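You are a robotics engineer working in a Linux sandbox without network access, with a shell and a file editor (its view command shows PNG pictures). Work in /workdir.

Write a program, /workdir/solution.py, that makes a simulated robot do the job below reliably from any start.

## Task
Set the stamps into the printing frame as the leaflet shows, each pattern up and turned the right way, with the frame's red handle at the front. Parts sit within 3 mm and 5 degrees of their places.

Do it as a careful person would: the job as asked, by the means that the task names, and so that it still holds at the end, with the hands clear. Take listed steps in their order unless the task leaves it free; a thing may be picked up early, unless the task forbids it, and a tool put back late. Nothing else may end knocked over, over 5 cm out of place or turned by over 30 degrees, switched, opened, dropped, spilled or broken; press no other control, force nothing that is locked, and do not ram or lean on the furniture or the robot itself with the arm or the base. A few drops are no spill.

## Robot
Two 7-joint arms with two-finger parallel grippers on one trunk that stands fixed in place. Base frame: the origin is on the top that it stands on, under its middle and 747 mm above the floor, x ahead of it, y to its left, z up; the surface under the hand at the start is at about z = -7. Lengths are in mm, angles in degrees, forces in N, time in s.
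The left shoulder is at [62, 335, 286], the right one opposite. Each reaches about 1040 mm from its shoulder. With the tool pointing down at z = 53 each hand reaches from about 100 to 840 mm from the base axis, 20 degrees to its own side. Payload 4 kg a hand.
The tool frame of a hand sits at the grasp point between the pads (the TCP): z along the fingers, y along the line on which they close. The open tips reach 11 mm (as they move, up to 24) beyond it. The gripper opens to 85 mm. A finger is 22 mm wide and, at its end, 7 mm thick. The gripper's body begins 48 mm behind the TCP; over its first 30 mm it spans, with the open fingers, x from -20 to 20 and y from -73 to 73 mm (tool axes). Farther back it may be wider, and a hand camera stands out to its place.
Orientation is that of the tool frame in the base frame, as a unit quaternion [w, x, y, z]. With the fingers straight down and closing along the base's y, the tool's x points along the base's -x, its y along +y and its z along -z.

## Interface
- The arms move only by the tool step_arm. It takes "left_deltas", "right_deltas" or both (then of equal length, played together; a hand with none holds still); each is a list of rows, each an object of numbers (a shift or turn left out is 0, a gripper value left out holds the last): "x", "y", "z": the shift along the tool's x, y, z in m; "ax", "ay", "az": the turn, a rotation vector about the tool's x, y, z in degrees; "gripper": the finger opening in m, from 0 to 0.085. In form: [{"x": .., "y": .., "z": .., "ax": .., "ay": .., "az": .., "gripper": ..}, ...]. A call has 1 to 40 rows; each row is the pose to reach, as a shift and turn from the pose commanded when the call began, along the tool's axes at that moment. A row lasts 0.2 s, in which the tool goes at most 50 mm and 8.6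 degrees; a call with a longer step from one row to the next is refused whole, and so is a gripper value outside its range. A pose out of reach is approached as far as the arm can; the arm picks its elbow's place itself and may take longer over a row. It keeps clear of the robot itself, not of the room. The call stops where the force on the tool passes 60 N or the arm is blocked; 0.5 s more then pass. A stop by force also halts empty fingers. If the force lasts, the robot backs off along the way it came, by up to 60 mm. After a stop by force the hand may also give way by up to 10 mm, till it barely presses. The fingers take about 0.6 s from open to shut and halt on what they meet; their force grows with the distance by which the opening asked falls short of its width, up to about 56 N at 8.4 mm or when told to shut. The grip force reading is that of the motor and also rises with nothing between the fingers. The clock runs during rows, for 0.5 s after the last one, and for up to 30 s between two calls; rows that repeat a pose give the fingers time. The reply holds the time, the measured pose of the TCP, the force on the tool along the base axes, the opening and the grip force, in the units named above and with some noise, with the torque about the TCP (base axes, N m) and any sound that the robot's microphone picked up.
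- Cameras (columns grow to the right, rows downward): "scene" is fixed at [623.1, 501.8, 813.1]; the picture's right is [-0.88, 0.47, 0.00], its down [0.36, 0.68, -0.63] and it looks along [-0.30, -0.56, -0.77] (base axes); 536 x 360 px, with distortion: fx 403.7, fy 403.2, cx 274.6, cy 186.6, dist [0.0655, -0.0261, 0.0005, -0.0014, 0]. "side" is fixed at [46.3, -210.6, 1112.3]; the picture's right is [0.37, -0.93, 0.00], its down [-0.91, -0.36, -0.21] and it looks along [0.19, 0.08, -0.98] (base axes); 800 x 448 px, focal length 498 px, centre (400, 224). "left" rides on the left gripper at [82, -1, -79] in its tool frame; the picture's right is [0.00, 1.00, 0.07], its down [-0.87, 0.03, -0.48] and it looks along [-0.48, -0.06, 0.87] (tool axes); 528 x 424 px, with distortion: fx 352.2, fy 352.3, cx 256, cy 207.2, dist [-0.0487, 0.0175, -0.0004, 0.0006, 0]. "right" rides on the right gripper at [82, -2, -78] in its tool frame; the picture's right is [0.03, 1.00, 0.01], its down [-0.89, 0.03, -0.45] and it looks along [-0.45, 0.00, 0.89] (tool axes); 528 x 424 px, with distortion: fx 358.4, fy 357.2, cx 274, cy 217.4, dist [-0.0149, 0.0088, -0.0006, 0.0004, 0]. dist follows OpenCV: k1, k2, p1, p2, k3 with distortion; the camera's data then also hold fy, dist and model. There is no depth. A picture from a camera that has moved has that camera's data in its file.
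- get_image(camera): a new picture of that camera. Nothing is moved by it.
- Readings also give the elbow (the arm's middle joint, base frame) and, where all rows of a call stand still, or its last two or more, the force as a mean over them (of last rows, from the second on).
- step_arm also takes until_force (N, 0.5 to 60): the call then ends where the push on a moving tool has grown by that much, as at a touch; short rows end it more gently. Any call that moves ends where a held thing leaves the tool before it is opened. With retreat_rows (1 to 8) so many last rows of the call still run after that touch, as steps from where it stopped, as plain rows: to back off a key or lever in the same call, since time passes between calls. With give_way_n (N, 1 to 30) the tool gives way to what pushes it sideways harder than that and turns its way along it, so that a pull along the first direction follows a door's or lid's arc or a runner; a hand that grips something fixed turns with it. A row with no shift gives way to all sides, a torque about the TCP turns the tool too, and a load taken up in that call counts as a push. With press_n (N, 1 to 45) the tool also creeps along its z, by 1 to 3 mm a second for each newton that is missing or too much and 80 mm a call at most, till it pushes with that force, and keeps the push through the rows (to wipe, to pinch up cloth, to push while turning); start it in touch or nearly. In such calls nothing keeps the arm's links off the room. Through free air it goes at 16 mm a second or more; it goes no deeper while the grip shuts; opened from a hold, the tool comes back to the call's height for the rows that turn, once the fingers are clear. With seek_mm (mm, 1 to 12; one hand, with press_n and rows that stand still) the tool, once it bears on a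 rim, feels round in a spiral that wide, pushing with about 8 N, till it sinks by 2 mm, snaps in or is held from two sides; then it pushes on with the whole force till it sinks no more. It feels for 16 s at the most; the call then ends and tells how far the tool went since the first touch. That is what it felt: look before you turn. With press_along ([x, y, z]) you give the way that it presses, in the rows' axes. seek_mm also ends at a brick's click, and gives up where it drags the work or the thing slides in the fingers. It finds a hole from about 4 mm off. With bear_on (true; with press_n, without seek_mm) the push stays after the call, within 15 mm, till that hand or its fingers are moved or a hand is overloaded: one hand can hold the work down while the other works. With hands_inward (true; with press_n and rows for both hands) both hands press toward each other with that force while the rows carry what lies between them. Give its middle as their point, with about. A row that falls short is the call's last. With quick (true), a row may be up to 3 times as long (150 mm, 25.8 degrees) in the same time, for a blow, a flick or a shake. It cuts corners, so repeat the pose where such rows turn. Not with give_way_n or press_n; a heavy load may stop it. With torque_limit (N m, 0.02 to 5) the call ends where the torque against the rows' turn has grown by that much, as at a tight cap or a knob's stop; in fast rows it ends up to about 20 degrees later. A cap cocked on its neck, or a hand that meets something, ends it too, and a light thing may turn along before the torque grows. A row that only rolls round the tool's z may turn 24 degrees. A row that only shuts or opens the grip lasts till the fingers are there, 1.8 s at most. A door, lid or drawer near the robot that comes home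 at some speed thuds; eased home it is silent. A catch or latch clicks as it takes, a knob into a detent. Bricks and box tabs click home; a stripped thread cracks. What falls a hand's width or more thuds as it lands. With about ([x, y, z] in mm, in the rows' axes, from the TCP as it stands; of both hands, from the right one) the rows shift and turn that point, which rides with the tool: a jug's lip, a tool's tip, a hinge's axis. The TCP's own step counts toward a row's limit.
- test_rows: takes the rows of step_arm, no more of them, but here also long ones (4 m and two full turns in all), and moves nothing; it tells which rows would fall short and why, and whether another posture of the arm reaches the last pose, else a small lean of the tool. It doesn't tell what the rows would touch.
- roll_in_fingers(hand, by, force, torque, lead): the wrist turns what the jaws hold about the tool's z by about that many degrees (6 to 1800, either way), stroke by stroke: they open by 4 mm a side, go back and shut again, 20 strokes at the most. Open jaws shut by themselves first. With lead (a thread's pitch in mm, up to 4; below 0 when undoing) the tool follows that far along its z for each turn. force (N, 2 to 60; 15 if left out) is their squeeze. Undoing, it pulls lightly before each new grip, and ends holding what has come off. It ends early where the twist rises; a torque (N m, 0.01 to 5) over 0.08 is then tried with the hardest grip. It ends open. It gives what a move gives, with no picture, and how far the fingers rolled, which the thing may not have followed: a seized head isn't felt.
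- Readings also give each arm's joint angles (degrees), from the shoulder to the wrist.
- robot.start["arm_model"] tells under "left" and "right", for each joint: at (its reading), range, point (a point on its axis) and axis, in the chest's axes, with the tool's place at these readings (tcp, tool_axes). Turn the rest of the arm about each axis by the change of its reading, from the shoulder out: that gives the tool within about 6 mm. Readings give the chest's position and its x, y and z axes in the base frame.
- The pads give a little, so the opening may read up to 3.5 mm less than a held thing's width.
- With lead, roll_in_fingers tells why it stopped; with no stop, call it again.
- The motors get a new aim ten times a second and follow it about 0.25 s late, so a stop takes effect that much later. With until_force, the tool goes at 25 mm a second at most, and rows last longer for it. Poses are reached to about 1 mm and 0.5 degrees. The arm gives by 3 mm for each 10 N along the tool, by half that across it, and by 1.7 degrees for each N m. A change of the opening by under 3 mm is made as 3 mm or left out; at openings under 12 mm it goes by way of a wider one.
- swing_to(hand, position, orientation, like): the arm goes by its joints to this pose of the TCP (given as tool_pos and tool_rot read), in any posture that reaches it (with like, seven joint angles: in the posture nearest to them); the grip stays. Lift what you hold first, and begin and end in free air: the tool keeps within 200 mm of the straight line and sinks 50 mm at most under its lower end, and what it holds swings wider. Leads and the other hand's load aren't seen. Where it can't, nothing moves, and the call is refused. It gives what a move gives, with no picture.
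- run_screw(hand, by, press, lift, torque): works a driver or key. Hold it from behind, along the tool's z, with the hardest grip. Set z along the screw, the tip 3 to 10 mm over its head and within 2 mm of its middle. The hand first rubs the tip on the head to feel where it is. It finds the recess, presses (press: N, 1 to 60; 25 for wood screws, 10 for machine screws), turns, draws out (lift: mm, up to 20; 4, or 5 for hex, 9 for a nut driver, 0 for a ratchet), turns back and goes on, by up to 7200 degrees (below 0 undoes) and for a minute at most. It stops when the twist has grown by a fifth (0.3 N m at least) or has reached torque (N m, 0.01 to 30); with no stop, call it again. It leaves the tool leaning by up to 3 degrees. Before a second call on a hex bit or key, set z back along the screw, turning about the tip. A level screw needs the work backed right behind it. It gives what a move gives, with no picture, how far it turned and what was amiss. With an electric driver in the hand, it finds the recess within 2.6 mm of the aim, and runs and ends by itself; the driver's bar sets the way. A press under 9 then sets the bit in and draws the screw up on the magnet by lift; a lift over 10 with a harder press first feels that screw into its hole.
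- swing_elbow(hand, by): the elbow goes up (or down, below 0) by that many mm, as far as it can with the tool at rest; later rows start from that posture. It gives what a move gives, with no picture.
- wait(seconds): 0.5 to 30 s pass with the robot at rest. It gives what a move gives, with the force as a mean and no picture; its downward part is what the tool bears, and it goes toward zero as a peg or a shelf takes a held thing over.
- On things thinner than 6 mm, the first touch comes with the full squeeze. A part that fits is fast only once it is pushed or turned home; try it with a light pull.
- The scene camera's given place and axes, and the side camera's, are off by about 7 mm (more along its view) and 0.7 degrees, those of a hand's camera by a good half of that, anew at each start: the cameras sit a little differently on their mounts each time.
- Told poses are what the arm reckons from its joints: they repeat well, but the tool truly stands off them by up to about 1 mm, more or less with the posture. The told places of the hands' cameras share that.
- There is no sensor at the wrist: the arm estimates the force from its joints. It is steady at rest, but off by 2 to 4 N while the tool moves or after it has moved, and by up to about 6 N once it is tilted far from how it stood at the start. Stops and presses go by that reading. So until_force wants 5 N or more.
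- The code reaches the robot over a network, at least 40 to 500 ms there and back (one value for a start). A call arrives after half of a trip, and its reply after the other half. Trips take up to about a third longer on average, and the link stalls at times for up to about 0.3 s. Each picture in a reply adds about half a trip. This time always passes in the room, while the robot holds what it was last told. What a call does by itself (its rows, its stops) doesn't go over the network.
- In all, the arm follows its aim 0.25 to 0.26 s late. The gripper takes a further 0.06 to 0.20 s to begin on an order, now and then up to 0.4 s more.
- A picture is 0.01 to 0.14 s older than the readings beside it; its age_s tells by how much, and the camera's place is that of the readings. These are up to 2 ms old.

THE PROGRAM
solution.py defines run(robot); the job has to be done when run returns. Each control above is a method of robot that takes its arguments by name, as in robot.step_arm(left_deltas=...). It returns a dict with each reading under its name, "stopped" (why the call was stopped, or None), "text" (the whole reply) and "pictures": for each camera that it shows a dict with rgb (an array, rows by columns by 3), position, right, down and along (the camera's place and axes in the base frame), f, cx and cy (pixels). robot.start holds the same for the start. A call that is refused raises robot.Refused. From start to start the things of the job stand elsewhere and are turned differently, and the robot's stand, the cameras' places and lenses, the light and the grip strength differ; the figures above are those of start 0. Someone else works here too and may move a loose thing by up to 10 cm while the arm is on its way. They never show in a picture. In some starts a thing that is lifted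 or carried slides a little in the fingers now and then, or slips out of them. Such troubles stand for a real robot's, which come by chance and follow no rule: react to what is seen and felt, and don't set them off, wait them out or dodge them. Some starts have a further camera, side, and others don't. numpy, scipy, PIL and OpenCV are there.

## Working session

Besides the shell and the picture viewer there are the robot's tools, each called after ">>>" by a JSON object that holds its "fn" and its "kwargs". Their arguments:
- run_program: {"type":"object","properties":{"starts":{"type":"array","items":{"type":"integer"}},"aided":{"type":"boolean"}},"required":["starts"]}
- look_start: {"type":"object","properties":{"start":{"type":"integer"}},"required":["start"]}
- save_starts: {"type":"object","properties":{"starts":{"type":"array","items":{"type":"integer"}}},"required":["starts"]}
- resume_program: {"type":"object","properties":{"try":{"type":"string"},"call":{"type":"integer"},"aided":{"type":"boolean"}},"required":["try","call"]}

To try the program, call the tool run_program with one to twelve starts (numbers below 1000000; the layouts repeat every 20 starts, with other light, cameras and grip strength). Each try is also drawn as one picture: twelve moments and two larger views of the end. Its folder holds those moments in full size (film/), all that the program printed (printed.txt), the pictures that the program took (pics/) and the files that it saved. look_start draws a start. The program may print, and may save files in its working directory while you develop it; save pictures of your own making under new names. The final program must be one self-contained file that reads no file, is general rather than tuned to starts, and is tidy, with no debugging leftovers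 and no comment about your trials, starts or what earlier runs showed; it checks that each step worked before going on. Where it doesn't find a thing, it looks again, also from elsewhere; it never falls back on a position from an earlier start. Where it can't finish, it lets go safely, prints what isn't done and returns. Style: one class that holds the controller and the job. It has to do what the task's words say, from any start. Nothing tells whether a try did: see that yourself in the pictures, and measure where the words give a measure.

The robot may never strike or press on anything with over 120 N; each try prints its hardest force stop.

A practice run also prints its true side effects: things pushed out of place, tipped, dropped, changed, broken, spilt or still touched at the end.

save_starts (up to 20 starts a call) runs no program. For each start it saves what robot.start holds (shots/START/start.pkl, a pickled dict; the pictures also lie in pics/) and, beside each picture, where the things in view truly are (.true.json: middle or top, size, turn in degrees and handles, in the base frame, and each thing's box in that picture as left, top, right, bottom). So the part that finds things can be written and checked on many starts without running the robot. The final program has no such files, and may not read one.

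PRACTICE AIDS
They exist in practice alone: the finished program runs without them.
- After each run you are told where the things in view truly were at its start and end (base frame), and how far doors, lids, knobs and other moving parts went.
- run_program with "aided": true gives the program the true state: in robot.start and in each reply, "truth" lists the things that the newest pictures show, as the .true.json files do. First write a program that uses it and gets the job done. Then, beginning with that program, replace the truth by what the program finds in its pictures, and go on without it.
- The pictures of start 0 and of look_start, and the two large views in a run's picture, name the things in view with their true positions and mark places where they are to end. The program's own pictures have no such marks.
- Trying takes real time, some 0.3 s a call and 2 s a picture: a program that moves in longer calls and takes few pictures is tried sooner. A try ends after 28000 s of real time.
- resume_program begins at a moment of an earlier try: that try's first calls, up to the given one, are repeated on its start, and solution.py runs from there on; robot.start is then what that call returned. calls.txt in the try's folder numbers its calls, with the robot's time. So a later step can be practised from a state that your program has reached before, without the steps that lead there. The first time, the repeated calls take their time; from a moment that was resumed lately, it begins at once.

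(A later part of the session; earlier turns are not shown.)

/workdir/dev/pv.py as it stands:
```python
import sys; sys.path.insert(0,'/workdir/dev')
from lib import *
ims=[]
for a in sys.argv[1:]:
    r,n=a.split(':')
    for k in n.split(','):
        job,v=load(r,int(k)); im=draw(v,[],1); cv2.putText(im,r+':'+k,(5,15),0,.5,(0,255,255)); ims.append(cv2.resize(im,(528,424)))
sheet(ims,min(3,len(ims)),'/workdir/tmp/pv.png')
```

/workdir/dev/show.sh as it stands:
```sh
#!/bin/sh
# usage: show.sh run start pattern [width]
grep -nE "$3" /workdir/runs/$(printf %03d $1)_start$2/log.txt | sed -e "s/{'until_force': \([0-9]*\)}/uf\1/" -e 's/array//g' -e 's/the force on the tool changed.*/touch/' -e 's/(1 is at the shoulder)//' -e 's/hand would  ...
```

>>> {"fn": "run_program", "kwargs": {"starts": [8,0,12,13,14,15,16,17,19,21]}}

```text
start 8: the program ran to its end; ended at 583 s after 355 calls; force stops 0; side effects: none; picture: runs/016_start8/film.png
truly, at the start (base frame, mm): printing frame middle [316.0, -140.0, 12.0], turned -89.0 degrees; chevron stamp middle [133.0, -203.0, 12.0], turned 155.0 degrees; chevron stamp middle [178.0, 11.0, 12.0], turned 157.0 degrees; diamond stamp middle [155.0, -371.0, 12.0], turned 162.0 degrees; chevron stamp middle [212.0, 115.0, 12.0], turned 174.0 degrees; chevron stamp middle [261.0, 159.0, 12.0], turned -93.0 degrees; cross stamp middle [117.0, 155.0, 12.0], turned -125.0 degrees; bar stamp middle [352.0, -327.0, 12.0], turned -170.0 degrees; dot stamp middle [360.0, 58.0, 12.0], turned -6.0 degrees; bar stamp middle [298.0, -372.0, 12.0], turned -12.0 degrees; cross stamp middle [237.0, 34.0, 12.0], turned 9.0 degrees; bar stamp middle [356.0, 154.0, 12.0], turned 144.0 degrees; chevron stamp middle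 [137.0, 92.0, 12.0], turned -95.0 degrees; diamond stamp middle [223.0, -309.0, 12.0], turned -88.0 degrees; chevron stamp middle [377.0, -387.0, 12.0], turned 0.0 degrees; bar stamp middle [222.0, -381.0, 12.0], turned 172.0 degrees
truly, at the end (base frame, mm): printing frame middle [315.0, -140.0, 12.0], turned -89.0 degrees; chevron stamp middle [375.0, -61.0, 28.0], turned -89.0 degrees; chevron stamp middle [95.0, 12.0, 12.0], turned 157.0 degrees; diamond stamp middle [268.0, -141.0, 28.0], turned -89.0 degrees; chevron stamp middle [376.0, -179.0, 28.0], turned 91.0 degrees; chevron stamp middle [375.0, -101.0, 28.0], turned -89.0 degrees; cross stamp middle [320.0, -61.0, 28.0], turned -89.0 degrees; bar stamp middle [321.0, -101.0, 28.0], turned -89.0 degrees; dot stamp middle [322.0, -140.0, 28.0], turned 1.0 degrees; bar stamp middle [267.0, -62.0, 28.0], turned -179.0 degrees; cross stamp middle [323.0, -219.0, 28.0], turned 91.0 degrees; bar stamp middle [322.0, -180.0, 28.0], turned 91.0 degrees; chevron stamp middle [267.0, -101.0, 28.0], turned 1.0 degrees; diamond stamp middle [375.0, -140.0, 28.0], turned -180.0 degrees; chevron stamp middle [376.0, -218.0, 28.0], turned 91.0 degrees; bar stamp middle [268.0, -220.0, 28.0], turned -179.0 degrees
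Stopped: the next piece can't be found or can't be reached.
Not set: front row, stamp 4; back strip; front strip.
seated 14 real 565 pics 67 MEASURE:1 PICKFAIL:1 SLID:2 WAYIN:14 GRIPBAD:2 INSERTFAIL:1 ASIDE:1 SEARCH:3

start 0: the program ran to its end; ended at 567 s after 357 calls; force stops 0; side effects: none; picture: runs/016_start0/film.png
truly, at the start (base frame, mm): printing frame middle [367.0, -41.0, 4.0], turned -93.0 degrees; chevron stamp middle [325.0, 121.0, 5.0], turned -180.0 degrees; chevron stamp middle [385.0, 214.0, 5.0], turned 147.0 degrees; diamond stamp middle [293.0, 205.0, 5.0], turned 80.0 degrees; chevron stamp middle [132.0, -21.0, 5.0], turned 159.0 degrees; chevron stamp middle [283.0, -341.0, 5.0], turned -88.0 degrees; cross stamp middle [352.0, -350.0, 5.0], turned -166.0 degrees; bar stamp middle [133.0, 156.0, 5.0], turned 175.0 degrees; dot stamp middle [345.0, -245.0, 5.0], turned -136.0 degrees; bar stamp middle [305.0, -412.0, 5.0], turned 8.0 degrees; cross stamp middle [426.0, -330.0, 5.0], turned 3.0 degrees; bar stamp middle [404.0, 126.0, 5.0], turned -50.0 degrees; chevron stamp middle [281.0, -236.0, 5.0], turned -38.0 degrees; diamond stamp middle [364.0, 277.0, 5.0], turned 88.0 degrees; chevron stamp middle [451.0, -223.0, 5.0], turned -10.0 degrees; bar stamp middle [220.0, 155.0, 5.0], turned 176.0 degrees
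truly, at the end (base frame, mm): printing frame middle [362.0, -41.0, 4.0], turned -92.0 degrees; chevron stamp middle [419.0, -81.0, 20.0], turned 88.0 degrees; chevron stamp middle [418.0, -120.0, 20.0], turned 88.0 degrees; diamond stamp middle [315.0, -39.0, 20.0], turned 88.0 degrees; chevron stamp middle [314.0, -78.0, 20.0], turned -2.0 degrees; chevron stamp middle [316.0, -1.0, 20.0], turned -2.0 degrees; cross stamp middle [371.0, 35.0, 20.0], turned -92.0 degrees; bar stamp middle [366.0, -79.0, 20.0], turned -92.0 degrees; dot stamp middle [368.0, -41.0, 20.0], turned 178.0 degrees; bar stamp middle [313.0, -116.0, 20.0], turned -2.0 degrees; cross stamp middle [366.0, -118.0, 20.0], turned 88.0 degrees; bar stamp middle [369.0, -3.0, 20.0], turned -92.0 degrees; chevron stamp middle [422.0, -5.0, 20.0], turned -92.0 degrees; diamond stamp middle [420.0, -43.0, 20.0], turned 178.0 degrees; chevron stamp middle [424.0, 33.0, 20.0], turned -92.0 degrees; bar stamp middle [318.0, 37.0, 20.0], turned 178.0 degrees
All stamps and both strips are set in the frame.
seated 17 real 584 pics 70 MEASURE:1 WAYIN:17 GRIPBAD:2 INSERTFAIL:1 ASIDE:1 NOFRAME:2

start 12: the program ran to its end; ended at 2136 s after 2203 calls; force stops 0; side effects: none; picture: runs/016_start12/film.png
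truly, at the start (base frame, mm): printing frame middle [342.0, -8.0, 7.0], turned -95.0 degrees; chevron stamp middle [282.0, 175.0, 8.0], turned 177.0 degrees; chevron stamp middle [152.0, 95.0, 8.0], turned -80.0 degrees; diamond stamp middle [281.0, -212.0, 8.0], turned 81.0 degrees; chevron stamp middle [301.0, 255.0, 8.0], turned -174.0 degrees; chevron stamp middle [394.0, 270.0, 8.0], turned -79.0 degrees; cross stamp middle [125.0, -38.0, 8.0], turned 21.0 degrees; bar stamp middle [153.0, -116.0, 8.0], turned -129.0 degrees; dot stamp middle [352.0, 341.0, 8.0], turned 1.0 degrees; bar stamp middle [387.0, -312.0, 8.0], turned 1.0 degrees; cross stamp middle [167.0, 187.0, 8.0], turned 162.0 degrees; bar stamp middle [229.0, 283.0, 8.0], turned -75.0 degrees; chevron stamp middle [196.0, -365.0, 8.0], turned -146.0 degrees; diamond stamp middle [400.0, -198.0, 8.0], turned 78.0 degrees; chevron stamp middle [196.0, -188.0, 8.0], turned -25.0 degrees; bar stamp middle [384.0, 186.0, 8.0], turned 147.0 degrees
truly, at the end (base frame, mm): printing frame middle [361.0, -31.0, 7.0], turned -94.0 degrees; chevron stamp middle [426.0, -36.0, 25.0], turned 86.0 degrees; chevron stamp middle [433.0, 50.0, 25.0], turned -94.0 degrees; diamond stamp middle [281.0, -212.0, 8.0], turned 81.0 degrees; chevron stamp middle [423.0, -79.0, 25.0], turned 86.0 degrees; chevron stamp middle [426.0, 135.0, 8.0], turned -49.0 degrees; cross stamp middle [125.0, -38.0, 8.0], turned 21.0 degrees; bar stamp middle [153.0, -116.0, 8.0], turned -129.0 degrees; dot stamp middle [352.0, 341.0, 8.0], turned 1.0 degrees; bar stamp middle [387.0, -312.0, 8.0], turned 1.0 degrees; cross stamp middle [167.0, 187.0, 8.0], turned 162.0 degrees; bar stamp middle [229.0, 283.0, 8.0], turned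 -75.0 degrees; chevron stamp middle [196.0, -365.0, 8.0], turned -146.0 degrees; diamond stamp middle [429.0, 7.0, 25.0], turned 176.0 degrees; chevron stamp middle [196.0, -188.0, 8.0], turned -25.0 degrees; bar stamp middle [384.0, 186.0, 8.0], turned 147.0 degrees
Stopped: too many attempts have failed.
Not set: back row, stamp 2; middle row, stamp 1; middle row, stamp 2; middle row, stamp 3; middle row, stamp 4; middle row, stamp 5; front row, stamp 1; front row, stamp 2; front row, stamp 3; front row, stamp 4; front row, stamp 5; back strip; front strip.
seated 4 real 2130 pics 360 MEASURE:1 WAYIN:239 NOFRAME:2 INSERTFAIL:47 ASIDE:47

start 13: the program ran to its end; ended at 646 s after 395 calls; force stops 0; side effects: none; picture: runs/016_start13/film.png
truly, at the start (base frame, mm): printing frame middle [267.0, -71.0, 5.0], turned -79.0 degrees; chevron stamp middle [209.0, 173.0, 6.0], turned -163.0 degrees; chevron stamp middle [88.0, -35.0, 6.0], turned -143.0 degrees; diamond stamp middle [68.0, 114.0, 6.0], turned 89.0 degrees; chevron stamp middle [428.0, -230.0, 6.0], turned 55.0 degrees; chevron stamp middle [143.0, 107.0, 6.0], turned -78.0 degrees; cross stamp middle [228.0, 91.0, 6.0], turned -80.0 degrees; bar stamp middle [146.0, -312.0, 6.0], turned -157.0 degrees; dot stamp middle [300.0, 139.0, 6.0], turned -1.0 degrees; bar stamp middle [303.0, -326.0, 6.0], turned 14.0 degrees; cross stamp middle [434.0, -325.0, 6.0], turned 28.0 degrees; bar stamp middle [282.0, 236.0, 6.0], turned 34.0 degrees; chevron stamp middle [107.0, -206.0, 6.0], turned -61.0 degrees; diamond stamp middle [262.0, -268.0, 6.0], turned 132.0 degrees; chevron stamp middle [187.0, 247.0, 6.0], turned -154.0 degrees; bar stamp middle [323.0, -387.0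, 6.0], turned -156.0 degrees
truly, at the end (base frame, mm): printing frame middle [268.0, -70.0, 5.0], turned -78.0 degrees; chevron stamp middle [209.0, -40.0, 23.0], turned 12.0 degrees; chevron stamp middle [227.0, -122.0, 23.0], turned 12.0 degrees; diamond stamp middle [219.0, -81.0, 23.0], turned -168.0 degrees; chevron stamp middle [338.0, -98.0, 23.0], turned 102.0 degrees; chevron stamp middle [321.0, -17.0, 23.0], turned -78.0 degrees; cross stamp middle [291.0, -151.0, 22.0], turned -78.0 degrees; bar stamp middle [236.0, -163.0, 23.0], turned -168.0 degrees; dot stamp middle [274.0, -69.0, 23.0], turned -78.0 degrees; bar stamp middle [201.0, 1.0, 23.0], turned 12.0 degrees; cross stamp middle [257.0, 12.0, 22.0], turned 102.0 degrees; bar stamp middle [283.0, -109.0, 23.0], turned 102.0 degrees; chevron stamp middle [312.0, 24.0, 23.0], turned -78.0 degrees; diamond stamp middle [330.0, -58.0, 23.0], turned -168.0 degrees; chevron stamp middle [347.0, -139.0, 23.0], turned 102.0 degrees; bar stamp middle [266.0, -29.0, 23.0], turned -78.0 degrees
All stamps and both strips are set in the frame.
seated 17 real 626 pics 69 MEASURE:1 WAYIN:17 PICKFAIL:1 UNREACH:1 NOROUTE:1 ASIDE:1 NOFRAME:2

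start 14: the program ran to its end; ended at 620 s after 365 calls; force stops 0; side effects: none; picture: runs/016_start14/film.png
truly, at the start (base frame, mm): printing frame middle [282.0, -19.0, 10.0], turned -106.0 degrees; chevron stamp middle [285.0, 146.0, 11.0], turned 171.0 degrees; chevron stamp middle [52.0, -218.0, 11.0], turned -178.0 degrees; diamond stamp middle [159.0, -330.0, 11.0], turned 74.0 degrees; chevron stamp middle [324.0, 209.0, 11.0], turned 148.0 degrees; chevron stamp middle [221.0, 303.0, 11.0], turned -150.0 degrees; cross stamp middle [319.0, 281.0, 11.0], turned 59.0 degrees; bar stamp middle [235.0, -226.0, 11.0], turned 97.0 degrees; dot stamp middle [395.0, 207.0, 11.0], turned 55.0 degrees; bar stamp middle [298.0, -329.0, 11.0], turned -13.0 degrees; cross stamp middle [145.0, 171.0, 11.0], turned -2.0 degrees; bar stamp middle [368.0, 121.0, 11.0], turned -103.0 degrees; chevron stamp middle [155.0, -206.0, 11.0], turned -98.0 degrees; diamond stamp middle [226.0, 166.0, 11.0], turned -141.0 degrees; chevron stamp middle [237.0, -314.0, 11.0], turned 123.0 degrees; bar stamp middle [310.0, -227.0, 11.0], turned 163.0 degrees
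truly, at the end (base frame, mm): printing frame middle [280.0, -19.0, 10.0], turned -107.0 degrees; chevron stamp middle [355.0, 4.0, 28.0], turned -107.0 degrees; chevron stamp middle [219.0, -44.0, 28.0], turned -17.0 degrees; diamond stamp middle [231.0, -4.0, 28.0], turned 73.0 degrees; chevron stamp middle [330.0, -78.0, 28.0], turned 73.0 degrees; chevron stamp middle [242.0, 37.0, 28.0], turned -17.0 degrees; cross stamp middle [311.0, 61.0, 28.0], turned -17.0 degrees; bar stamp middle [207.0, -86.0, 28.0], turned 163.0 degrees; dot stamp middle [287.0, -21.0, 28.0], turned -17.0 degrees; bar stamp middle [255.0, 78.0, 28.0], turned 163.0 degrees; cross stamp middle [262.0, -101.0, 28.0], turned 73.0 degrees; bar stamp middle [298.0, 21.0, 28.0], turned -107.0 degrees; chevron stamp middle [367.0, 43.0, 28.0], turned -107.0 degrees; diamond stamp middle [342.0, -37.0, 28.0], turned -107.0 degrees; chevron stamp middle [318.0, -119.0, 28.0], turned 73.0 degrees; bar stamp middle [274.0, -62.0, 28.0], turned -107.0 degrees
All stamps and both strips are set in the frame.
seated 17 real 600 pics 65 UNREACH:4 MEASURE:1 WAYIN:17 NOROUTE:2 NOFRAME:4

start 15: the program ran to its end; ended at 502 s after 355 calls; force stops 0; side effects: none; picture: runs/016_start15/film.png
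truly, at the start (base frame, mm): printing frame middle [332.0, -9.0, 5.0], turned -86.0 degrees; chevron stamp middle [240.0, -262.0, 6.0], turned -171.0 degrees; chevron stamp middle [112.0, 252.0, 6.0], turned 150.0 degrees; diamond stamp middle [296.0, -169.0, 6.0], turned 71.0 degrees; chevron stamp middle [248.0, 184.0, 6.0], turned -173.0 degrees; chevron stamp middle [125.0, -136.0, 6.0], turned -155.0 degrees; cross stamp middle [280.0, 137.0, 6.0], turned -179.0 degrees; bar stamp middle [301.0, -233.0, 6.0], turned -171.0 degrees; dot stamp middle [169.0, 163.0, 6.0], turned 15.0 degrees; bar stamp middle [355.0, -206.0, 6.0], turned -10.0 degrees; cross stamp middle [260.0, -352.0, 6.0], turned -6.0 degrees; bar stamp middle [333.0, 179.0, 6.0], turned -58.0 degrees; chevron stamp middle [351.0, -295.0, 6.0], turned -98.0 degrees; diamond stamp middle [279.0, 320.0, 6.0], turned 108.0 degrees; chevron stamp middle [353.0, 271.0, 6.0], turned -26.0 degrees; bar stamp middle [212.0, 293.0, 6.0], turned 135.0 degrees
truly, at the end (base frame, mm): printing frame middle [325.0, -9.0, 5.0], turned -86.0 degrees; chevron stamp middle [380.0, 33.0, 21.0], turned -86.0 degrees; chevron stamp middle [276.0, 26.0, 21.0], turned 4.0 degrees; diamond stamp middle [383.0, -4.0, 21.0], turned 94.0 degrees; chevron stamp middle [281.0, -50.0, 21.0], turned 4.0 degrees; chevron stamp middle [386.0, -42.0, 21.0], turned 94.0 degrees; cross stamp middle [336.0, -84.0, 21.0], turned -176.0 degrees; bar stamp middle [333.0, -47.0, 21.0], turned 94.0 degrees; dot stamp middle [331.0, -8.0, 21.0], turned 94.0 degrees; bar stamp middle [328.0, 29.0, 21.0], turned -86.0 degrees; cross stamp middle [325.0, 68.0, 21.0], turned 94.0 degrees; bar stamp middle [273.0, 64.0, 21.0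], turned 4.0 degrees; chevron stamp middle [388.0, -81.0, 21.0], turned 94.0 degrees; diamond stamp middle [278.0, -12.0, 21.0], turned -176.0 degrees; chevron stamp middle [378.0, 71.0, 21.0], turned -86.0 degrees; bar stamp middle [284.0, -88.0, 21.0], turned -176.0 degrees
All stamps and both strips are set in the frame.
seated 17 real 548 pics 66 MEASURE:1 SLID:3 WAYIN:18 NOFRAME:4

start 16: the program ran to its end; ended at 643 s after 402 calls; force stops 0; side effects: none; picture: runs/016_start16/film.png
truly, at the start (base frame, mm): printing frame middle [296.0, -28.0, 10.0], turned -79.0 degrees; chevron stamp middle [258.0, 132.0, 11.0], turned -166.0 degrees; chevron stamp middle [169.0, 109.0, 11.0], turned 24.0 degrees; diamond stamp middle [326.0, 238.0, 11.0], turned 50.0 degrees; chevron stamp middle [247.0, 208.0, 11.0], turned -164.0 degrees; chevron stamp middle [371.0, 162.0, 11.0], turned -61.0 degrees; cross stamp middle [446.0, -269.0, 11.0], turned -48.0 degrees; bar stamp middle [119.0, -261.0, 11.0], turned -175.0 degrees; dot stamp middle [364.0, -254.0, 11.0], turned 16.0 degrees; bar stamp middle [247.0, -222.0, 11.0], turned -8.0 degrees; cross stamp middle [261.0, -289.0, 11.0], turned 13.0 degrees; bar stamp middle [154.0, 359.0, 11.0], turned -47.0 degrees; chevron stamp middle [232.0, 312.0, 11.0], turned -83.0 degrees; diamond stamp middle [160.0, 297.0, 11.0], turned 111.0 degrees; chevron stamp middle [321.0, -190.0, 11.0], turned -81.0 degrees; bar stamp middle [397.0, -186.0, 11.0], turned -162.0 degrees
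truly, at the end (base frame, mm): printing frame middle [296.0, -28.0, 10.0], turned -79.0 degrees; chevron stamp middle [342.0, 64.0, 27.0], turned -79.0 degrees; chevron stamp middle [239.0, 4.0, 27.0], turned 11.0 degrees; diamond stamp middle [357.0, -16.0, 27.0], turned 101.0 degrees; chevron stamp middle [366.0, -56.0, 27.0], turned 101.0 degrees; chevron stamp middle [350.0, 25.0, 27.0], turned -79.0 degrees; cross stamp middle [318.0, -107.0, 27.0], turned 11.0 degrees; bar stamp middle [232.0, 44.0, 27.0], turned -169.0 degrees; dot stamp middle [303.0, -26.0, 27.0], turned 101.0 degrees; bar stamp middle [311.0, -66.0, 27.0], turned -79.0 degrees; cross stamp middle [286.0, 55.0, 27.0], turned 101.0 degrees; bar stamp middle [263.0, -118.0, 27.0], turned 11.0 degrees; chevron stamp middle [255.0, -77.0, 27.0], turned 11.0 degrees; diamond stamp middle [247.0, -38.0, 27.0], turned 101.0 degrees; chevron stamp middle [374.0, -97.0, 27.0], turned 101.0 degrees; bar stamp middle [295.0, 14.0, 27.0], turned -79.0 degrees
All stamps and both strips are set in the frame.
seated 17 real 626 pics 74 MEASURE:1 WAYIN:17 PICKFAIL:1 SEARCH:1 GRIPBAD:4 INSERTFAIL:2 ASIDE:2 NOFRAME:4

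start 17: the program ran to its end; ended at 656 s after 365 calls; force stops 0; side effects: none; picture: runs/016_start17/film.png
truly, at the start (base frame, mm): printing frame middle [371.0, -35.0, 9.0], turned -91.0 degrees; chevron stamp middle [271.0, 160.0, 10.0], turned -140.0 degrees; chevron stamp middle [422.0, -193.0, 10.0], turned -166.0 degrees; diamond stamp middle [225.0, 123.0, 10.0], turned 101.0 degrees; chevron stamp middle [419.0, -258.0, 10.0], turned 157.0 degrees; chevron stamp middle [355.0, 154.0, 10.0], turned -60.0 degrees; cross stamp middle [178.0, 197.0, 10.0], turned -101.0 degrees; bar stamp middle [338.0, 255.0, 10.0], turned -173.0 degrees; dot stamp middle [173.0, -295.0, 10.0], turned 11.0 degrees; bar stamp middle [262.0, 247.0, 10.0], turned 38.0 degrees; cross stamp middle [194.0, -139.0, 10.0], turned 49.0 degrees; bar stamp middle [270.0, 351.0, 10.0], turned -78.0 degrees; chevron stamp middle [141.0, 50.0, 10.0], turned 7.0 degrees; diamond stamp middle [364.0, -305.0, 10.0], turned -106.0 degrees; chevron stamp middle [448.0, -356.0, 10.0], turned 3.0 degrees; bar stamp middle [334.0, -217.0, 10.0], turned -159.0 degrees
truly, at the end (base frame, mm): printing frame middle [370.0, -35.0, 9.0], turned -91.0 degrees; chevron stamp middle [433.0, 44.0, 26.0], turned -91.0 degrees; chevron stamp middle [431.0, 4.0, 26.0], turned -91.0 degrees; diamond stamp middle [431.0, -36.0, 26.0], turned 179.0 degrees; chevron stamp middle [430.0, -117.0, 26.0], turned 89.0 degrees; chevron stamp middle [321.0, -75.0, 26.0], turned -1.0 degrees; cross stamp middle [375.0, -115.0, 26.0], turned -91.0 degrees; bar stamp middle [376.0, -75.0, 26.0], turned -91.0 degrees; dot stamp middle [376.0, -35.0, 26.0], turned -91.0 degrees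; bar stamp middle [323.0, 46.0, 26.0], turned -1.0 degrees; cross stamp middle [377.0, 45.0, 26.0], turned 179.0 degrees; bar stamp middle [320.0, -115.0, 26.0], turned 179.0 degrees; chevron stamp middle [322.0, 5.0, 26.0], turned -1.0 degrees; diamond stamp middle [321.0, -34.0, 26.0], turned -91.0 degrees; chevron stamp middle [431.0, -77.0, 26.0], turned 89.0 degrees; bar stamp middle [377.0, 5.0, 26.0], turned -91.0 degrees
All stamps and both strips are set in the frame.
seated 17 real 614 pics 68 MEASURE:1 WAYIN:17 PICKFAIL:1 UNREACH:3 NOROUTE:2 SEARCH:1 NOFRAME:4

start 19: the program ran to its end; ended at 588 s after 363 calls; force stops 0; side effects: none; picture: runs/016_start19/film.png
truly, at the start (base frame, mm): printing frame middle [337.0, -54.0, 4.0], turned -69.0 degrees; chevron stamp middle [248.0, 114.0, 5.0], turned -172.0 degrees; chevron stamp middle [127.0, 142.0, 5.0], turned -149.0 degrees; diamond stamp middle [320.0, 110.0, 5.0], turned 177.0 degrees; chevron stamp middle [330.0, 197.0, 5.0], turned 139.0 degrees; chevron stamp middle [126.0, 261.0, 5.0], turned -83.0 degrees; cross stamp middle [225.0, 340.0, 5.0], turned -107.0 degrees; bar stamp middle [174.0, -305.0, 5.0], turned 165.0 degrees; dot stamp middle [61.0, 143.0, 5.0], turned 2.0 degrees; bar stamp middle [259.0, -257.0, 5.0], turned 23.0 degrees; cross stamp middle [293.0, -373.0, 5.0], turned 35.0 degrees; bar stamp middle [252.0, 169.0, 5.0], turned -88.0 degrees; chevron stamp middle [120.0, -230.0, 5.0], turned -65.0 degrees; diamond stamp middle [390.0, -227.0, 5.0], turned 91.0 degrees; chevron stamp middle [427.0, -287.0, 5.0], turned 18.0 degrees; bar stamp middle [363.0, -297.0, 5.0], turned 178.0 degrees
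truly, at the end (base frame, mm): printing frame middle [336.0, -54.0, 4.0], turned -69.0 degrees; chevron stamp middle [423.0, -107.0, 21.0], turned 111.0 degrees; chevron stamp middle [379.0, 5.0, 21.0], turned -69.0 degrees; diamond stamp middle [393.0, -32.0, 21.0], turned 111.0 degrees; chevron stamp middle [276.0, -35.0, 21.0], turned 21.0 degrees; chevron stamp middle [306.0, -110.0, 21.0], turned 21.0 degrees; cross stamp middle [372.0, -127.0, 21.0], turned -69.0 degrees; bar stamp middle [320.0, -147.0, 21.0], turned -159.0 degrees; dot stamp middle [342.0, -52.0, 21.0], turned -69.0 degrees; bar stamp middle [261.0, 2.0, 21.0], turned 21.0 degrees; cross stamp middle [313.0, 22.0, 21.0], turned 111.0 degrees; bar stamp middle [357.0, -90.0, 21.0], turned -69.0 degrees; chevron stamp middle [408.0, -69.0, 21.0], turned 112.0 degrees; diamond stamp middle [291.0, -72.0, 21.0], turned 21.0 degrees; chevron stamp middle [364.0, 43.0, 21.0], turned -69.0 degrees; bar stamp middle [328.0, -15.0, 21.0], turned 111.0 degrees
All stamps and both strips are set in the frame.
seated 17 real 584 pics 66 MEASURE:1 WAYIN:17 UNREACH:1 NOROUTE:1 NOFRAME:4

start 21: the program ran to its end; ended at 591 s after 386 calls; force stops 0; side effects: none; picture: runs/016_start21/film.png
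truly, at the start (base frame, mm): printing frame middle [320.0, -42.0, 12.0], turned -96.0 degrees; chevron stamp middle [162.0, -277.0, 13.0], turned -176.0 degrees; chevron stamp middle [374.0, 127.0, 13.0], turned -125.0 degrees; diamond stamp middle [328.0, 301.0, 13.0], turned 65.0 degrees; chevron stamp middle [293.0, 226.0, 13.0], turned -178.0 degrees; chevron stamp middle [328.0, -323.0, 13.0], turned -113.0 degrees; cross stamp middle [295.0, 133.0, 13.0], turned -88.0 degrees; bar stamp middle [227.0, 304.0, 13.0], turned -176.0 degrees; dot stamp middle [326.0, -220.0, 13.0], turned -142.0 degrees; bar stamp middle [352.0, 230.0, 13.0], turned -16.0 degrees; cross stamp middle [292.0, -376.0, 13.0], turned -29.0 degrees; bar stamp middle [178.0, 186.0, 13.0], turned -100.0 degrees; chevron stamp middle [224.0, -302.0, 13.0], turned -117.0 degrees; diamond stamp middle [101.0, 112.0, 13.0], turned 69.0 degrees; chevron stamp middle [240.0, -202.0, 13.0], turned 3.0 degrees; bar stamp middle [76.0, -97.0, 13.0], turned 173.0 degrees
truly, at the end (base frame, mm): printing frame middle [323.0, -41.0, 12.0], turned -95.0 degrees; chevron stamp middle [267.0, -79.0, 30.0], turned -5.0 degrees; chevron stamp middle [395.0, 37.0, 30.0], turned -95.0 degrees; diamond stamp middle [387.0, -48.0, 30.0], turned 175.0 degrees; chevron stamp middle [380.0, -133.0, 30.0], turned 85.0 degrees; chevron stamp middle [392.0, -5.0, 30.0], turned -95.0 degrees; cross stamp middle [337.0, 43.0, 30.0], turned 175.0 degrees; bar stamp middle [263.0, -121.0, 30.0], turned 175.0 degrees; dot stamp middle [329.0, -42.0, 30.0], turned 85.0 degrees; bar stamp middle [326.0, -84.0, 30.0], turned -95.0 degrees; cross stamp middle [321.0, -128.0, 30.0], turned -95.0 degrees; bar stamp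 middle [279.0, 49.0, 30.0], turned -5.0 degrees; chevron stamp middle [275.0, 6.0, 30.0], turned -5.0 degrees; diamond stamp middle [271.0, -37.0, 30.0], turned 175.0 degrees; chevron stamp middle [384.0, -90.0, 30.0], turned 85.0 degrees; bar stamp middle [333.0, 0.0, 30.0], turned -95.0 degrees
All stamps and both strips are set in the frame.
seated 17 real 598 pics 69 MEASURE:1 WAYIN:17 NOROUTE:4 DROPPED:1 INSERTFAIL:1 SEARCH:1 NOFRAME:6 STRAY:1 ASIDE:1 SLID:2 UNREACH:1
```

```bash
cd /workdir && dev/show.sh 16 12 'MEASURE|felt|calib|leaflet'; n=$(grep -n INSERTFAIL runs/016_start12/log.txt | head -1 | cut -d: -f1); sed -n "$((n-52)),$((n-22))p" runs/016_start12/log.txt | sed -e "s/{'until_force': \([0-9]*\)}/uf\1/" -e 's/the force on the tool changed.*/touch/' | cut -c1-200
```

```text
35: calib error 0.06
44: calib error 0.06
49:felt -1.07
50: calib error 0.06
51:MEASURE ['left', 'right'] -5.16 1.0718 (348.8 -7.6 20.6 | -94.9 t0) ['[2.4 -3.3 5.3 0.0 -0.1 -0.1]', '[0.2 4.9 -0.7 -0.1 0.1 -0.2]']
54:leaflet (515.8 -14.8 -5.2 | -93.5 t0) in frame (-7.1 167.0 -25.7 | 1.4 t0) ch0 ch0 di0 ch180 ch180 cr0 ba0 do0 ba0 cr0 ba90 ch90 di0 ch90 ba90 st0 st0
   play #128 t=212 r 18 (433.3 50.9 49.4 | 85.8 t0) e [0.2 -0.2 -0.8 0.0 0.1 0.2] F [-1.1, 0.5, -1.3] gap 38.8 j7 37.4 uf22  
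   play #129 t=213 r 2 (433.5 50.7 43.3 | 86.0 t0) e [-0.1 0.1 1.2 0.1 -0.1 -0.2] F [-1.3, 0.7, 0.1] gap 38.8 j7 37.3 uf10  
   play #130 t=214 r 2 (433.4 50.8 44.5 | 85.9 t0) e [-0.1 0.0 -0.9 0.0 0.0 0.0] F [-0.5, 0.7, -0.8] gap 45.2 j7 37.3   
   play #131 t=216 r 3 (433.4 50.8 84.8 | 85.9 t0) e [-0.1 0.2 0.2 0.0 -0.0 0.0] F [0.6, -1.0, -1.4] gap 45.2 j7 37.4   
insert 0 held False
  look 31 right #132
  frame q 0.89 n 276 [0.7 -1.0 -0.1 -0.1 0.0 0.0]
seat 0 q 0.83 l 0.98 [-0.5 0.4 -0.2 -0.0 0.0 0.1]
 plan chevron (393.7 270.1 -5.3 | -78.7 t0) right pocket 1 cost 7 spare 16 (0.0 0.0 32.6 | 180.0 t0) 0.1s
   play #134 t=218 r 6 (393.7 270.1 84.5 | 101.3 t0) e [0.6 0.1 -0.8 -0.2 -0.0 0.2] F [0.9, -0.3, -1.0] gap 55.2 j7 38.5   
  look 32 right #135
 plan chevron (393.7 270.1 -5.4 | -78.7 t0) right pocket 1 cost -12 spare 16 (0.0 0.0 32.6 | 180.0 t0) 0.1s
   play #136 t=220 r 2 (393.7 270.1 47.8 | 101.3 t0) e [-0.2 -0.7 0.2 -0.1 -0.1 0.2] F [0.5, 0.3, -0.2] gap 55.2 j7 38.2   
   play #137 t=221 r 5 (393.7 270.1 27.3 | 101.3 t0) e [-0.2 0.2 0.4 0.1 -0.1 -0.4] F [-0.3, 0.3, -1.3] gap 55.2 j7 37.6 uf12  
   play #138 t=223 r 2 (393.5 270.3 27.7 | 100.9 t0) e [0.0 0.0 0.3 0.0 0.0 0.0] F [-0.3, 0.2, -1.1] gap 38.8 j7 37.6   
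   play #139 t=224 r 3 (393.7 270.1 84.5 | 101.3 t0) e [-0.2 0.3 0.0 -0.0 0.2 0.2] F [0.3, 0.7, -2.1] gap 38.8 j7 38.4   
pick chevron
   play #141 t=227 r 11 (429.5 7.3 84.5 | 85.7 t0) e [0.2 -0.9 -1.0 0.2 -0.1 0.0] F [-0.4, 0.2, -1.1] gap 38.8 j7 40.5   
  look 33 right #142
  grip q 0.97 l 0.93 [0.6 -0.1 -0.8 0.0 -0.0 -0.1]
  frame q 0.90 n 310 [0.0 0.1 -0.1 0.1 0.1 0.0]
WAYIN
   play #144 t=229 r 18 (430.7 8.4 49.7 | 85.8 t0) e [2.6 5.8 23.8 -6.6 7.8 -0.1] F [0.4, -0.4, -0.1] gap 38.8 j7 41.0 uf22 stopped in row 6 (right hand): touch
   play #145 t=230 r 2 (429.7 7.9 85.3 | 85.8 t0) e [-0.3 -1.0 0.6 0.1 -0.1 0.1] F [0.1, -0.2, -1.7] gap 38.8 j7 40.4   
   play #147 t=231 r 1 (429.8 7.9 85.3 | 85.8 t0) e [0.3 0.2 -0.9 -0.0 0.1 0.0] F [-0.3, -0.6, -2.1] gap 38.8 j7 40.4   
  look 34 right #148
  grip q 1.00 l 0.93 [-0.0 -0.0 0.0 0.0 0.0 -0.0]
  frame q 0.90 n 316 [-0.3 0.1 -0.1 -0.0 0.0 -0.0]
WAYIN
   play #150 t=234 r 18 (430.8 8.7 49.5 | 85.8 t0) e [3.3 5.7 23.8 -6.6 7.6 0.1] F [0.3, -0.1, -0.8] gap 38.8 j7 40.9 uf22 stopped in row 5 (right hand): touch
   play #151 t=235 r 2 (429.8 7.9 85.2 | 85.9 t0) e [-0.1 -0.9 -0.4 0.1 -0.1 0.2] F [-0.8, 1.5, 0.2] gap 38.8 j7 40.2   
```

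```bash
cd /workdir && dev/show.sh 16 12 "'until_force': 22" 170 | awk 'NR<16 || NR%20==0'; python dev/pv.py 16.12:30,33,200
```

```text
82: play #73 t=134 r 18 (426.8 -36.6 50.2 | 85.1 t0) e [0.2 0.4 0.1 -0.3 -0.3 -0.2] F [0.8, 2.0, -1.7] gap 38.8 j7 70.1 uf22 
105: play #90 t=160 r 18 (430.3 7.9 48.9 | 85.3 t0) e [-0.5 -0.6 -0.2 -0.1 0.3 0.1] F [-1.2, 1.0, -1.4] gap 38.8 j7 39.9 uf22 
127: play #106 t=184 r 18 (423.1 -78.6 49.1 | 85.3 t0) e [1.6 0.6 0.9 -0.0 0.2 0.2] F [1.2, 0.9, -0.1] gap 38.8 j7 46.9 uf22 
158: play #128 t=212 r 18 (433.3 50.9 49.4 | 85.8 t0) e [0.2 -0.2 -0.8 0.0 0.1 0.2] F [-1.1, 0.5, -1.3] gap 38.8 j7 37.4 uf22 
180: play #144 t=229 r 18 (430.7 8.4 49.7 | 85.8 t0) e [2.6 5.8 23.8 -6.6 7.8 -0.1] F [0.4, -0.4, -0.1] gap 38.8 j7 41.0 uf22 stopped in row 6 (right hand): touch
187: play #150 t=234 r 18 (430.8 8.7 49.5 | 85.8 t0) e [3.3 5.7 23.8 -6.6 7.6 0.1] F [0.3, -0.1, -0.8] gap 38.8 j7 40.9 uf22 stopped in row 5 (right hand): touch
194: play #156 t=238 r 18 (430.8 8.6 49.8 | 85.9 t0) e [3.0 5.0 23.7 -6.7 7.7 -0.3] F [-1.6, -0.2, 0.5] gap 38.8 j7 40.5 uf22 stopped in row 6 (right hand): touch
201: play #162 t=243 r 18 (430.7 8.6 49.7 | 85.9 t0) e [3.9 5.7 23.5 -6.5 7.6 0.3] F [1.0, -0.6, -0.2] gap 38.8 j7 40.7 uf22 stopped in row 6 (right hand): touch
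208: play #168 t=247 r 18 (430.8 8.7 49.6 | 85.9 t0) e [3.2 5.0 23.6 -6.6 7.6 -0.1] F [0.3, -0.4, -0.4] gap 38.8 j7 40.3 uf22 stopped in row 5 (right hand): touch
233: play #188 t=271 r 18 (430.7 8.2 49.5 | 85.7 t0) e [3.3 4.8 23.7 -6.6 7.7 0.0] F [0.6, 0.5, 0.2] gap 38.8 j7 39.6 uf22 stopped in row 7 (right hand): touch
240: play #194 t=276 r 18 (430.7 8.3 49.3 | 85.7 t0) e [1.8 4.3 23.9 -6.3 7.3 -0.1] F [0.1, 1.4, 0.5] gap 38.8 j7 39.1 uf22 stopped in row 6 (right hand): touch
247: play #200 t=280 r 18 (430.7 8.4 49.3 | 85.8 t0) e [4.0 5.2 23.7 -6.4 7.4 -0.2] F [0.3, 0.3, 1.2] gap 38.8 j7 39.1 uf22 stopped in row 7 (right hand): touch
254: play #206 t=285 r 18 (430.8 8.3 49.2 | 85.7 t0) e [3.1 5.1 23.7 -6.5 7.5 -0.1] F [0.7, 0.4, -0.7] gap 38.8 j7 38.8 uf22 stopped in row 6 (right hand): touch
261: play #212 t=290 r 18 (430.7 8.3 49.3 | 85.7 t0) e [3.2 4.9 23.7 -6.4 7.4 0.4] F [0.2, 0.3, 1.1] gap 38.8 j7 39.1 uf22 stopped in row 7 (right hand): touch
286: play #232 t=312 r 18 (430.8 7.9 49.5 | 85.8 t0) e [2.9 6.0 23.5 -6.8 7.7 0.1] F [0.6, 1.8, 0.8] gap 38.8 j7 38.6 uf22 stopped in row 6 (right hand): touch
339: play #276 t=352 r 18 (430.8 8.2 49.6 | 85.8 t0) e [3.6 5.4 23.5 -6.6 7.7 -0.1] F [-1.2, 0.5, 0.4] gap 38.8 j7 37.8 uf22 stopped in row 6 (right hand): touch
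551: play #452 t=515 r 18 (430.9 9.0 48.9 | 85.8 t0) e [2.6 4.8 23.9 -6.5 7.7 -0.0] F [-0.1, 0.3, -0.9] gap 38.8 j7 33.7 uf22 stopped in row 7 (right hand): touch
763: play #628 t=678 r 18 (430.6 8.3 49.7 | 85.8 t0) e [3.5 5.2 23.5 -6.4 7.6 0.1] F [0.7, -0.3, -0.3] gap 38.8 j7 32.5 uf22 stopped in row 6 (right hand): touch
975: play #804 t=846 r 18 (430.8 8.1 48.9 | 85.8 t0) e [1.4 3.4 24.1 -6.9 7.7 -0.1] F [1.2, 1.3, 0.5] gap 38.8 j7 31.9 uf22 stopped in row 6 (right hand): touch
1187: play #980 t=1008 r 18 (430.6 8.9 49.1 | 85.7 t0) e [1.9 4.6 24.2 -6.5 7.6 0.4] F [-0.9, 0.4, 1.0] gap 38.8 j7 32.1 uf22 stopped in row 5 (right hand): touch
1399: play #1156 t=1170 r 18 (430.9 8.1 49.2 | 85.8 t0) e [2.6 4.9 23.9 -6.6 7.4 -0.2] F [1.8, -0.3, 0.3] gap 38.8 j7 31.7 uf22 stopped in row 5 (right hand): touch
1611: play #1332 t=1332 r 18 (430.9 8.3 48.4 | 85.7 t0) e [1.2 -2.0 24.7 7.6 6.6 -0.2] F [0.0, 0.1, 0.9] gap 38.8 j7 39.1 uf22 stopped in row 5 (right hand): touch
1823: play #1508 t=1494 r 18 (430.6 8.2 49.9 | 85.9 t0) e [1.7 5.3 24.1 -6.9 7.9 -0.0] F [0.2, -0.4, 0.1] gap 38.8 j7 32.1 uf22 stopped in row 5 (right hand): touch
2035: play #1684 t=1655 r 18 (431.0 8.2 49.1 | 85.7 t0) e [2.0 5.3 23.8 -6.9 8.2 -0.2] F [2.1, 0.3, 0.6] gap 38.8 j7 31.9 uf22 stopped in row 5 (right hand): touch
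2247: play #1860 t=1817 r 18 (430.7 8.6 48.3 | 85.8 t0) e [2.2 5.0 23.9 -6.3 7.5 0.1] F [0.3, -0.8, 0.0] gap 38.8 j7 32.0 uf22 stopped in row 5 (right hand): touch
2459: play #2036 t=1980 r 18 (430.9 8.3 50.0 | 85.8 t0) e [2.9 4.6 23.7 -6.5 7.8 0.2] F [0.8, 0.1, -1.8] gap 38.8 j7 32.4 uf22 stopped in row 6 (right hand): touch
```

View /workdir/tmp/pv.png

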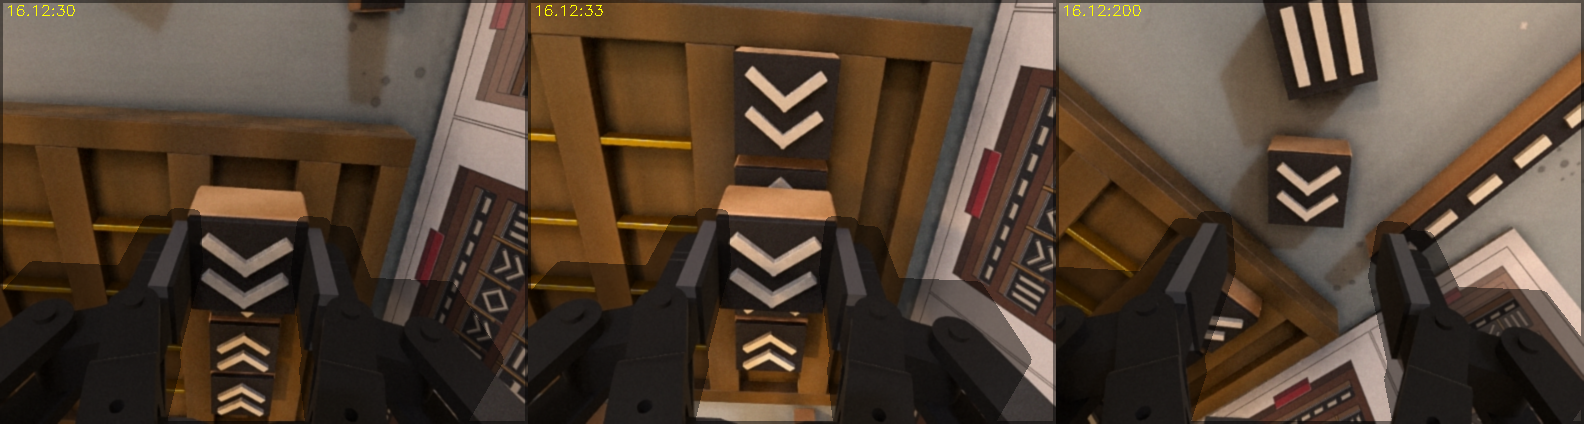

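```bash
cd /workdir && dev/show.sh 16 12 "look|frame|FRAME|seat" 170 | sed -n 22,66p; echo; dev/show.sh 16 8 "GRIP|SLID|PICKFAIL|plan None|SEARCH|searched"; dev/show.sh 16 0 "GRIPB"; dev/show.sh 16 16 "GRIPB|PICKFAIL"
```

```text
38: frame q 0.94 n 1025 [0.3 0.3 0.0 0.0 -0.0 -0.0]
39: frame q 0.93 n 781 [0.4 -0.1 -0.1 0.0 -0.0 0.0]
40: frame q 0.98 n 1023 [-0.4 -0.1 -0.3 0.0 0.1 0.0]
41: frame q 0.92 n 777 [-0.2 0.3 0.0 0.0 0.0 -0.1]
42: frame q 0.95 n 1031 [-0.7 -0.3 0.4 0.1 0.0 0.0]
43: frame q 0.91 n 753 [-0.2 0.1 -0.1 0.0 0.0 0.0]
53: look 12 right #45
54:leaflet (515.8 -14.8 -5.2 | -93.5 t0) in frame (-7.1 167.0 -25.7 | 1.4 t0) ch0 ch0 di0 ch180 ch180 cr0 ba0 do0 ba0 cr0 ba90 ch90 di0 ch90 ba90 st0 st0
56: look 13 right #48
58: look 14 right #51
61: look 15 right #55
63: look 16 right #58
66: look 17 right #61
74: look 18 right #68
76: frame q 0.91 n 303 [-20.9 20.2 0.1 0.2 0.0 -0.1]
78: look 19 right #71
80: frame q 0.96 n 320 [0.3 -0.0 -0.3 0.1 -0.0 0.0]
87: look 20 right #77
88: frame q 0.89 n 326 [-1.1 1.5 0.0 0.1 0.0 0.2]
89:seat 3 q 0.86 l 0.96 [-0.3 0.3 -0.4 0.0 -0.0 -0.0]
92: look 21 right #80
101: look 22 right #88
103: frame q 0.77 n 277 [-0.4 -0.3 -0.1 -0.2 0.1 -0.0]
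110: look 23 right #94
111: frame q 0.76 n 298 [1.3 -1.5 0.1 0.1 0.0 0.1]
112:seat 2 q 0.84 l 0.97 [-0.6 0.6 -0.1 -0.0 -0.0 -0.0]
115: look 24 right #97
123: look 25 right #104
125: frame q 0.88 n 227 [0.0 -0.0 0.1 0.1 -0.1 0.0]
132: look 26 right #110
133: frame q 0.89 n 248 [-1.1 1.3 -0.0 0.0 -0.1 0.4]
134:seat 4 q 0.88 l 0.96 [-0.4 0.2 -0.4 0.0 -0.0 -0.1]
137: look 27 right #113
145: look 28 right #120
147: NOFRAME
149: look 29 right #123
150: frame q 0.66 n 478 [0.2 -0.2 0.6 -0.3 0.0 -0.0]
151: frame q 0.94 n 539 [43.3 -0.2 0.7 -0.3 0.0 -0.0]
152: NOFRAME
154: look 30 right #126
156: frame q 0.95 n 248 [-0.2 0.2 -0.4 0.2 -0.0 0.1]
163: look 31 right #132
164: frame q 0.89 n 276 [0.7 -1.0 -0.1 -0.1 0.0 0.0]
165:seat 0 q 0.83 l 0.98 [-0.5 0.4 -0.2 -0.0 0.0 0.1]
168: look 32 right #135

72:PICKFAIL chevron
91: SLID q 0.96 l 0.89 [0.0 0.2 -7.1 0.0 -1.6 0.0]
159: SLID q 0.91 l 0.91 [0.5 -0.1 -3.3 0.1 0.6 -0.1]
391: GRIPBAD q 0.25 l 0.00 [0.0 0.0 0.0 0.0 0.0 0.0]
396: GRIPBAD q 0.19 l 0.00 [0.0 0.0 0.0 0.0 0.0 0.0]
427: plan None 0.0s
428:SEARCH {'chevron': 1}
431:searched {} 3
435: plan None 0.0s
436:SEARCH {'chevron': 1}
439:searched {} 3
443: plan None 0.0s
444:SEARCH {'chevron': 1}
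447:searched {} 3
451: plan None 0.0s
387: GRIPBAD q 0.63 l 0.00 [-0.0 -0.0 0.0 0.0 0.0 0.0]
392: GRIPBAD q 0.71 l 0.00 [-0.0 -0.0 0.0 0.0 0.0 0.0]
272:PICKFAIL cross
389: GRIPBAD q 0.29 l 0.44 [-0.0 -0.0 -0.0 0.0 0.0 0.0]
394: GRIPBAD q 0.32 l 0.58 [-0.0 -0.0 -0.0 0.0 0.0 0.0]
436: GRIPBAD q 0.33 l 0.52 [0.0 0.0 -0.0 0.0 0.0 0.0]
441: GRIPBAD q 0.34 l 0.83 [0.0 0.0 -0.0 0.0 0.0 0.0]
```

```bash
cd /workdir && for a in "8 382 400" "0 378 394" "16 380 390" "16 428 437"; do set -- $a; sed -n "$2,$3p" runs/016_start$1/log.txt | sed -e "s/{'until_force': \([0-9]*\)}/uf\1/" -e 's/the force on the tool changed.*/touch/' | grep -E 'look|plan|GRIP|pick' | cut -c1-170; echo; done
```

```text
  look 55 right #300
 plan diamond (155.3 -371.3 -0.4 | 72.1 t0) right pocket 12 cost 58 spare 16 (-0.0 -9.7 34.6 | -90.0 t35) 0.2s
pick diamond
  look 56 right #307
  GRIPBAD q 0.25 l 0.00 [0.0 0.0 0.0 0.0 0.0 0.0]
  look 57 right #310
  GRIPBAD q 0.19 l 0.00 [0.0 0.0 0.0 0.0 0.0 0.0]

 plan chevron (131.6 -20.7 -7.4 | 158.7 t0) right pocket 13 cost 68 spare 16 (-0.0 -9.8 34.7 | -90.0 t35) 0.2s
pick chevron
  look 59 right #295
  GRIPBAD q 0.63 l 0.00 [-0.0 -0.0 0.0 0.0 0.0 0.0]
  look 60 right #298
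  GRIPBAD q 0.71 l 0.00 [-0.0 -0.0 0.0 0.0 0.0 0.0]

  look 56 right #294
 plan bar (119.4 -260.9 -2.4 | 5.2 t0) right pocket 10 cost 64 spare 16 (0.0 9.6 34.4 | 90.0 t35) 0.5s
pick bar
  look 57 right #301
  GRIPBAD q 0.29 l 0.44 [-0.0 -0.0 -0.0 0.0 0.0 0.0]

pick bar
  look 63 left #339
  GRIPBAD q 0.33 l 0.52 [0.0 0.0 -0.0 0.0 0.0 0.0]
```

```bash
cd /workdir && python dev/pv.py 16.8:55,56 16.0:59 16.16:56,57,63; sed -n 384,390p runs/016_start8/log.txt | cut -c1-170;  sed -n 425,427p runs/016_start16/log.txt | cut -c1-170
```

```text
   play #301 t=511 r 2 (164.5 -374.3 52.5 | -17.9 t35) e [-0.3 -0.9 -0.6 0.1 0.4 0.0] F [0.1, -1.5, -2.6] gap 52.0 j7 35.2   
   play #302 t=513 r 4 (164.5 -374.3 34.2 | -17.9 t35) e [1.2 -0.2 0.3 -0.1 -0.4 -0.2] F [0.0, -0.2, -1.2] gap 52.0 j7 36.9 {'until_force': 12}  
   play #303 t=514 r 2 (165.7 -374.5 34.5 | -18.1 t35) e [-0.2 0.0 0.1 0.0 0.0 0.0] F [0.0, -0.2, -0.8] gap 35.5 j7 36.9   
   play #304 t=516 r 3 (164.5 -374.3 91.5 | -17.9 t35) e [-0.3 1.1 0.5 -0.1 -0.0 0.3] F [1.3, -0.6, -3.6] gap 35.5 j7 31.1   
pick diamond
   play #306 t=520 r 18 (268.1 -132.0 91.5 | 90.7 t35) e [1.6 -0.2 -0.4 0.2 0.1 -0.1] F [0.6, -2.7, -1.9] gap 35.5 j7 28.3   
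  look 56 right #307
   play #330 t=533 l 11 (161.2 366.0 89.4 | 42.8 t35) e [-0.2 -0.2 0.2 -0.0 0.1 0.2] F [0.1, 1.8, 1.3] gap 52.8 j7 18.5   
  look 62 left #331
 plan bar (154.2 359.6 -2.4 | 132.8 t0) left pocket 14 cost 60 spare 16 (-0.0 -9.6 34.4 | -90.0 t35) 0.1s
```

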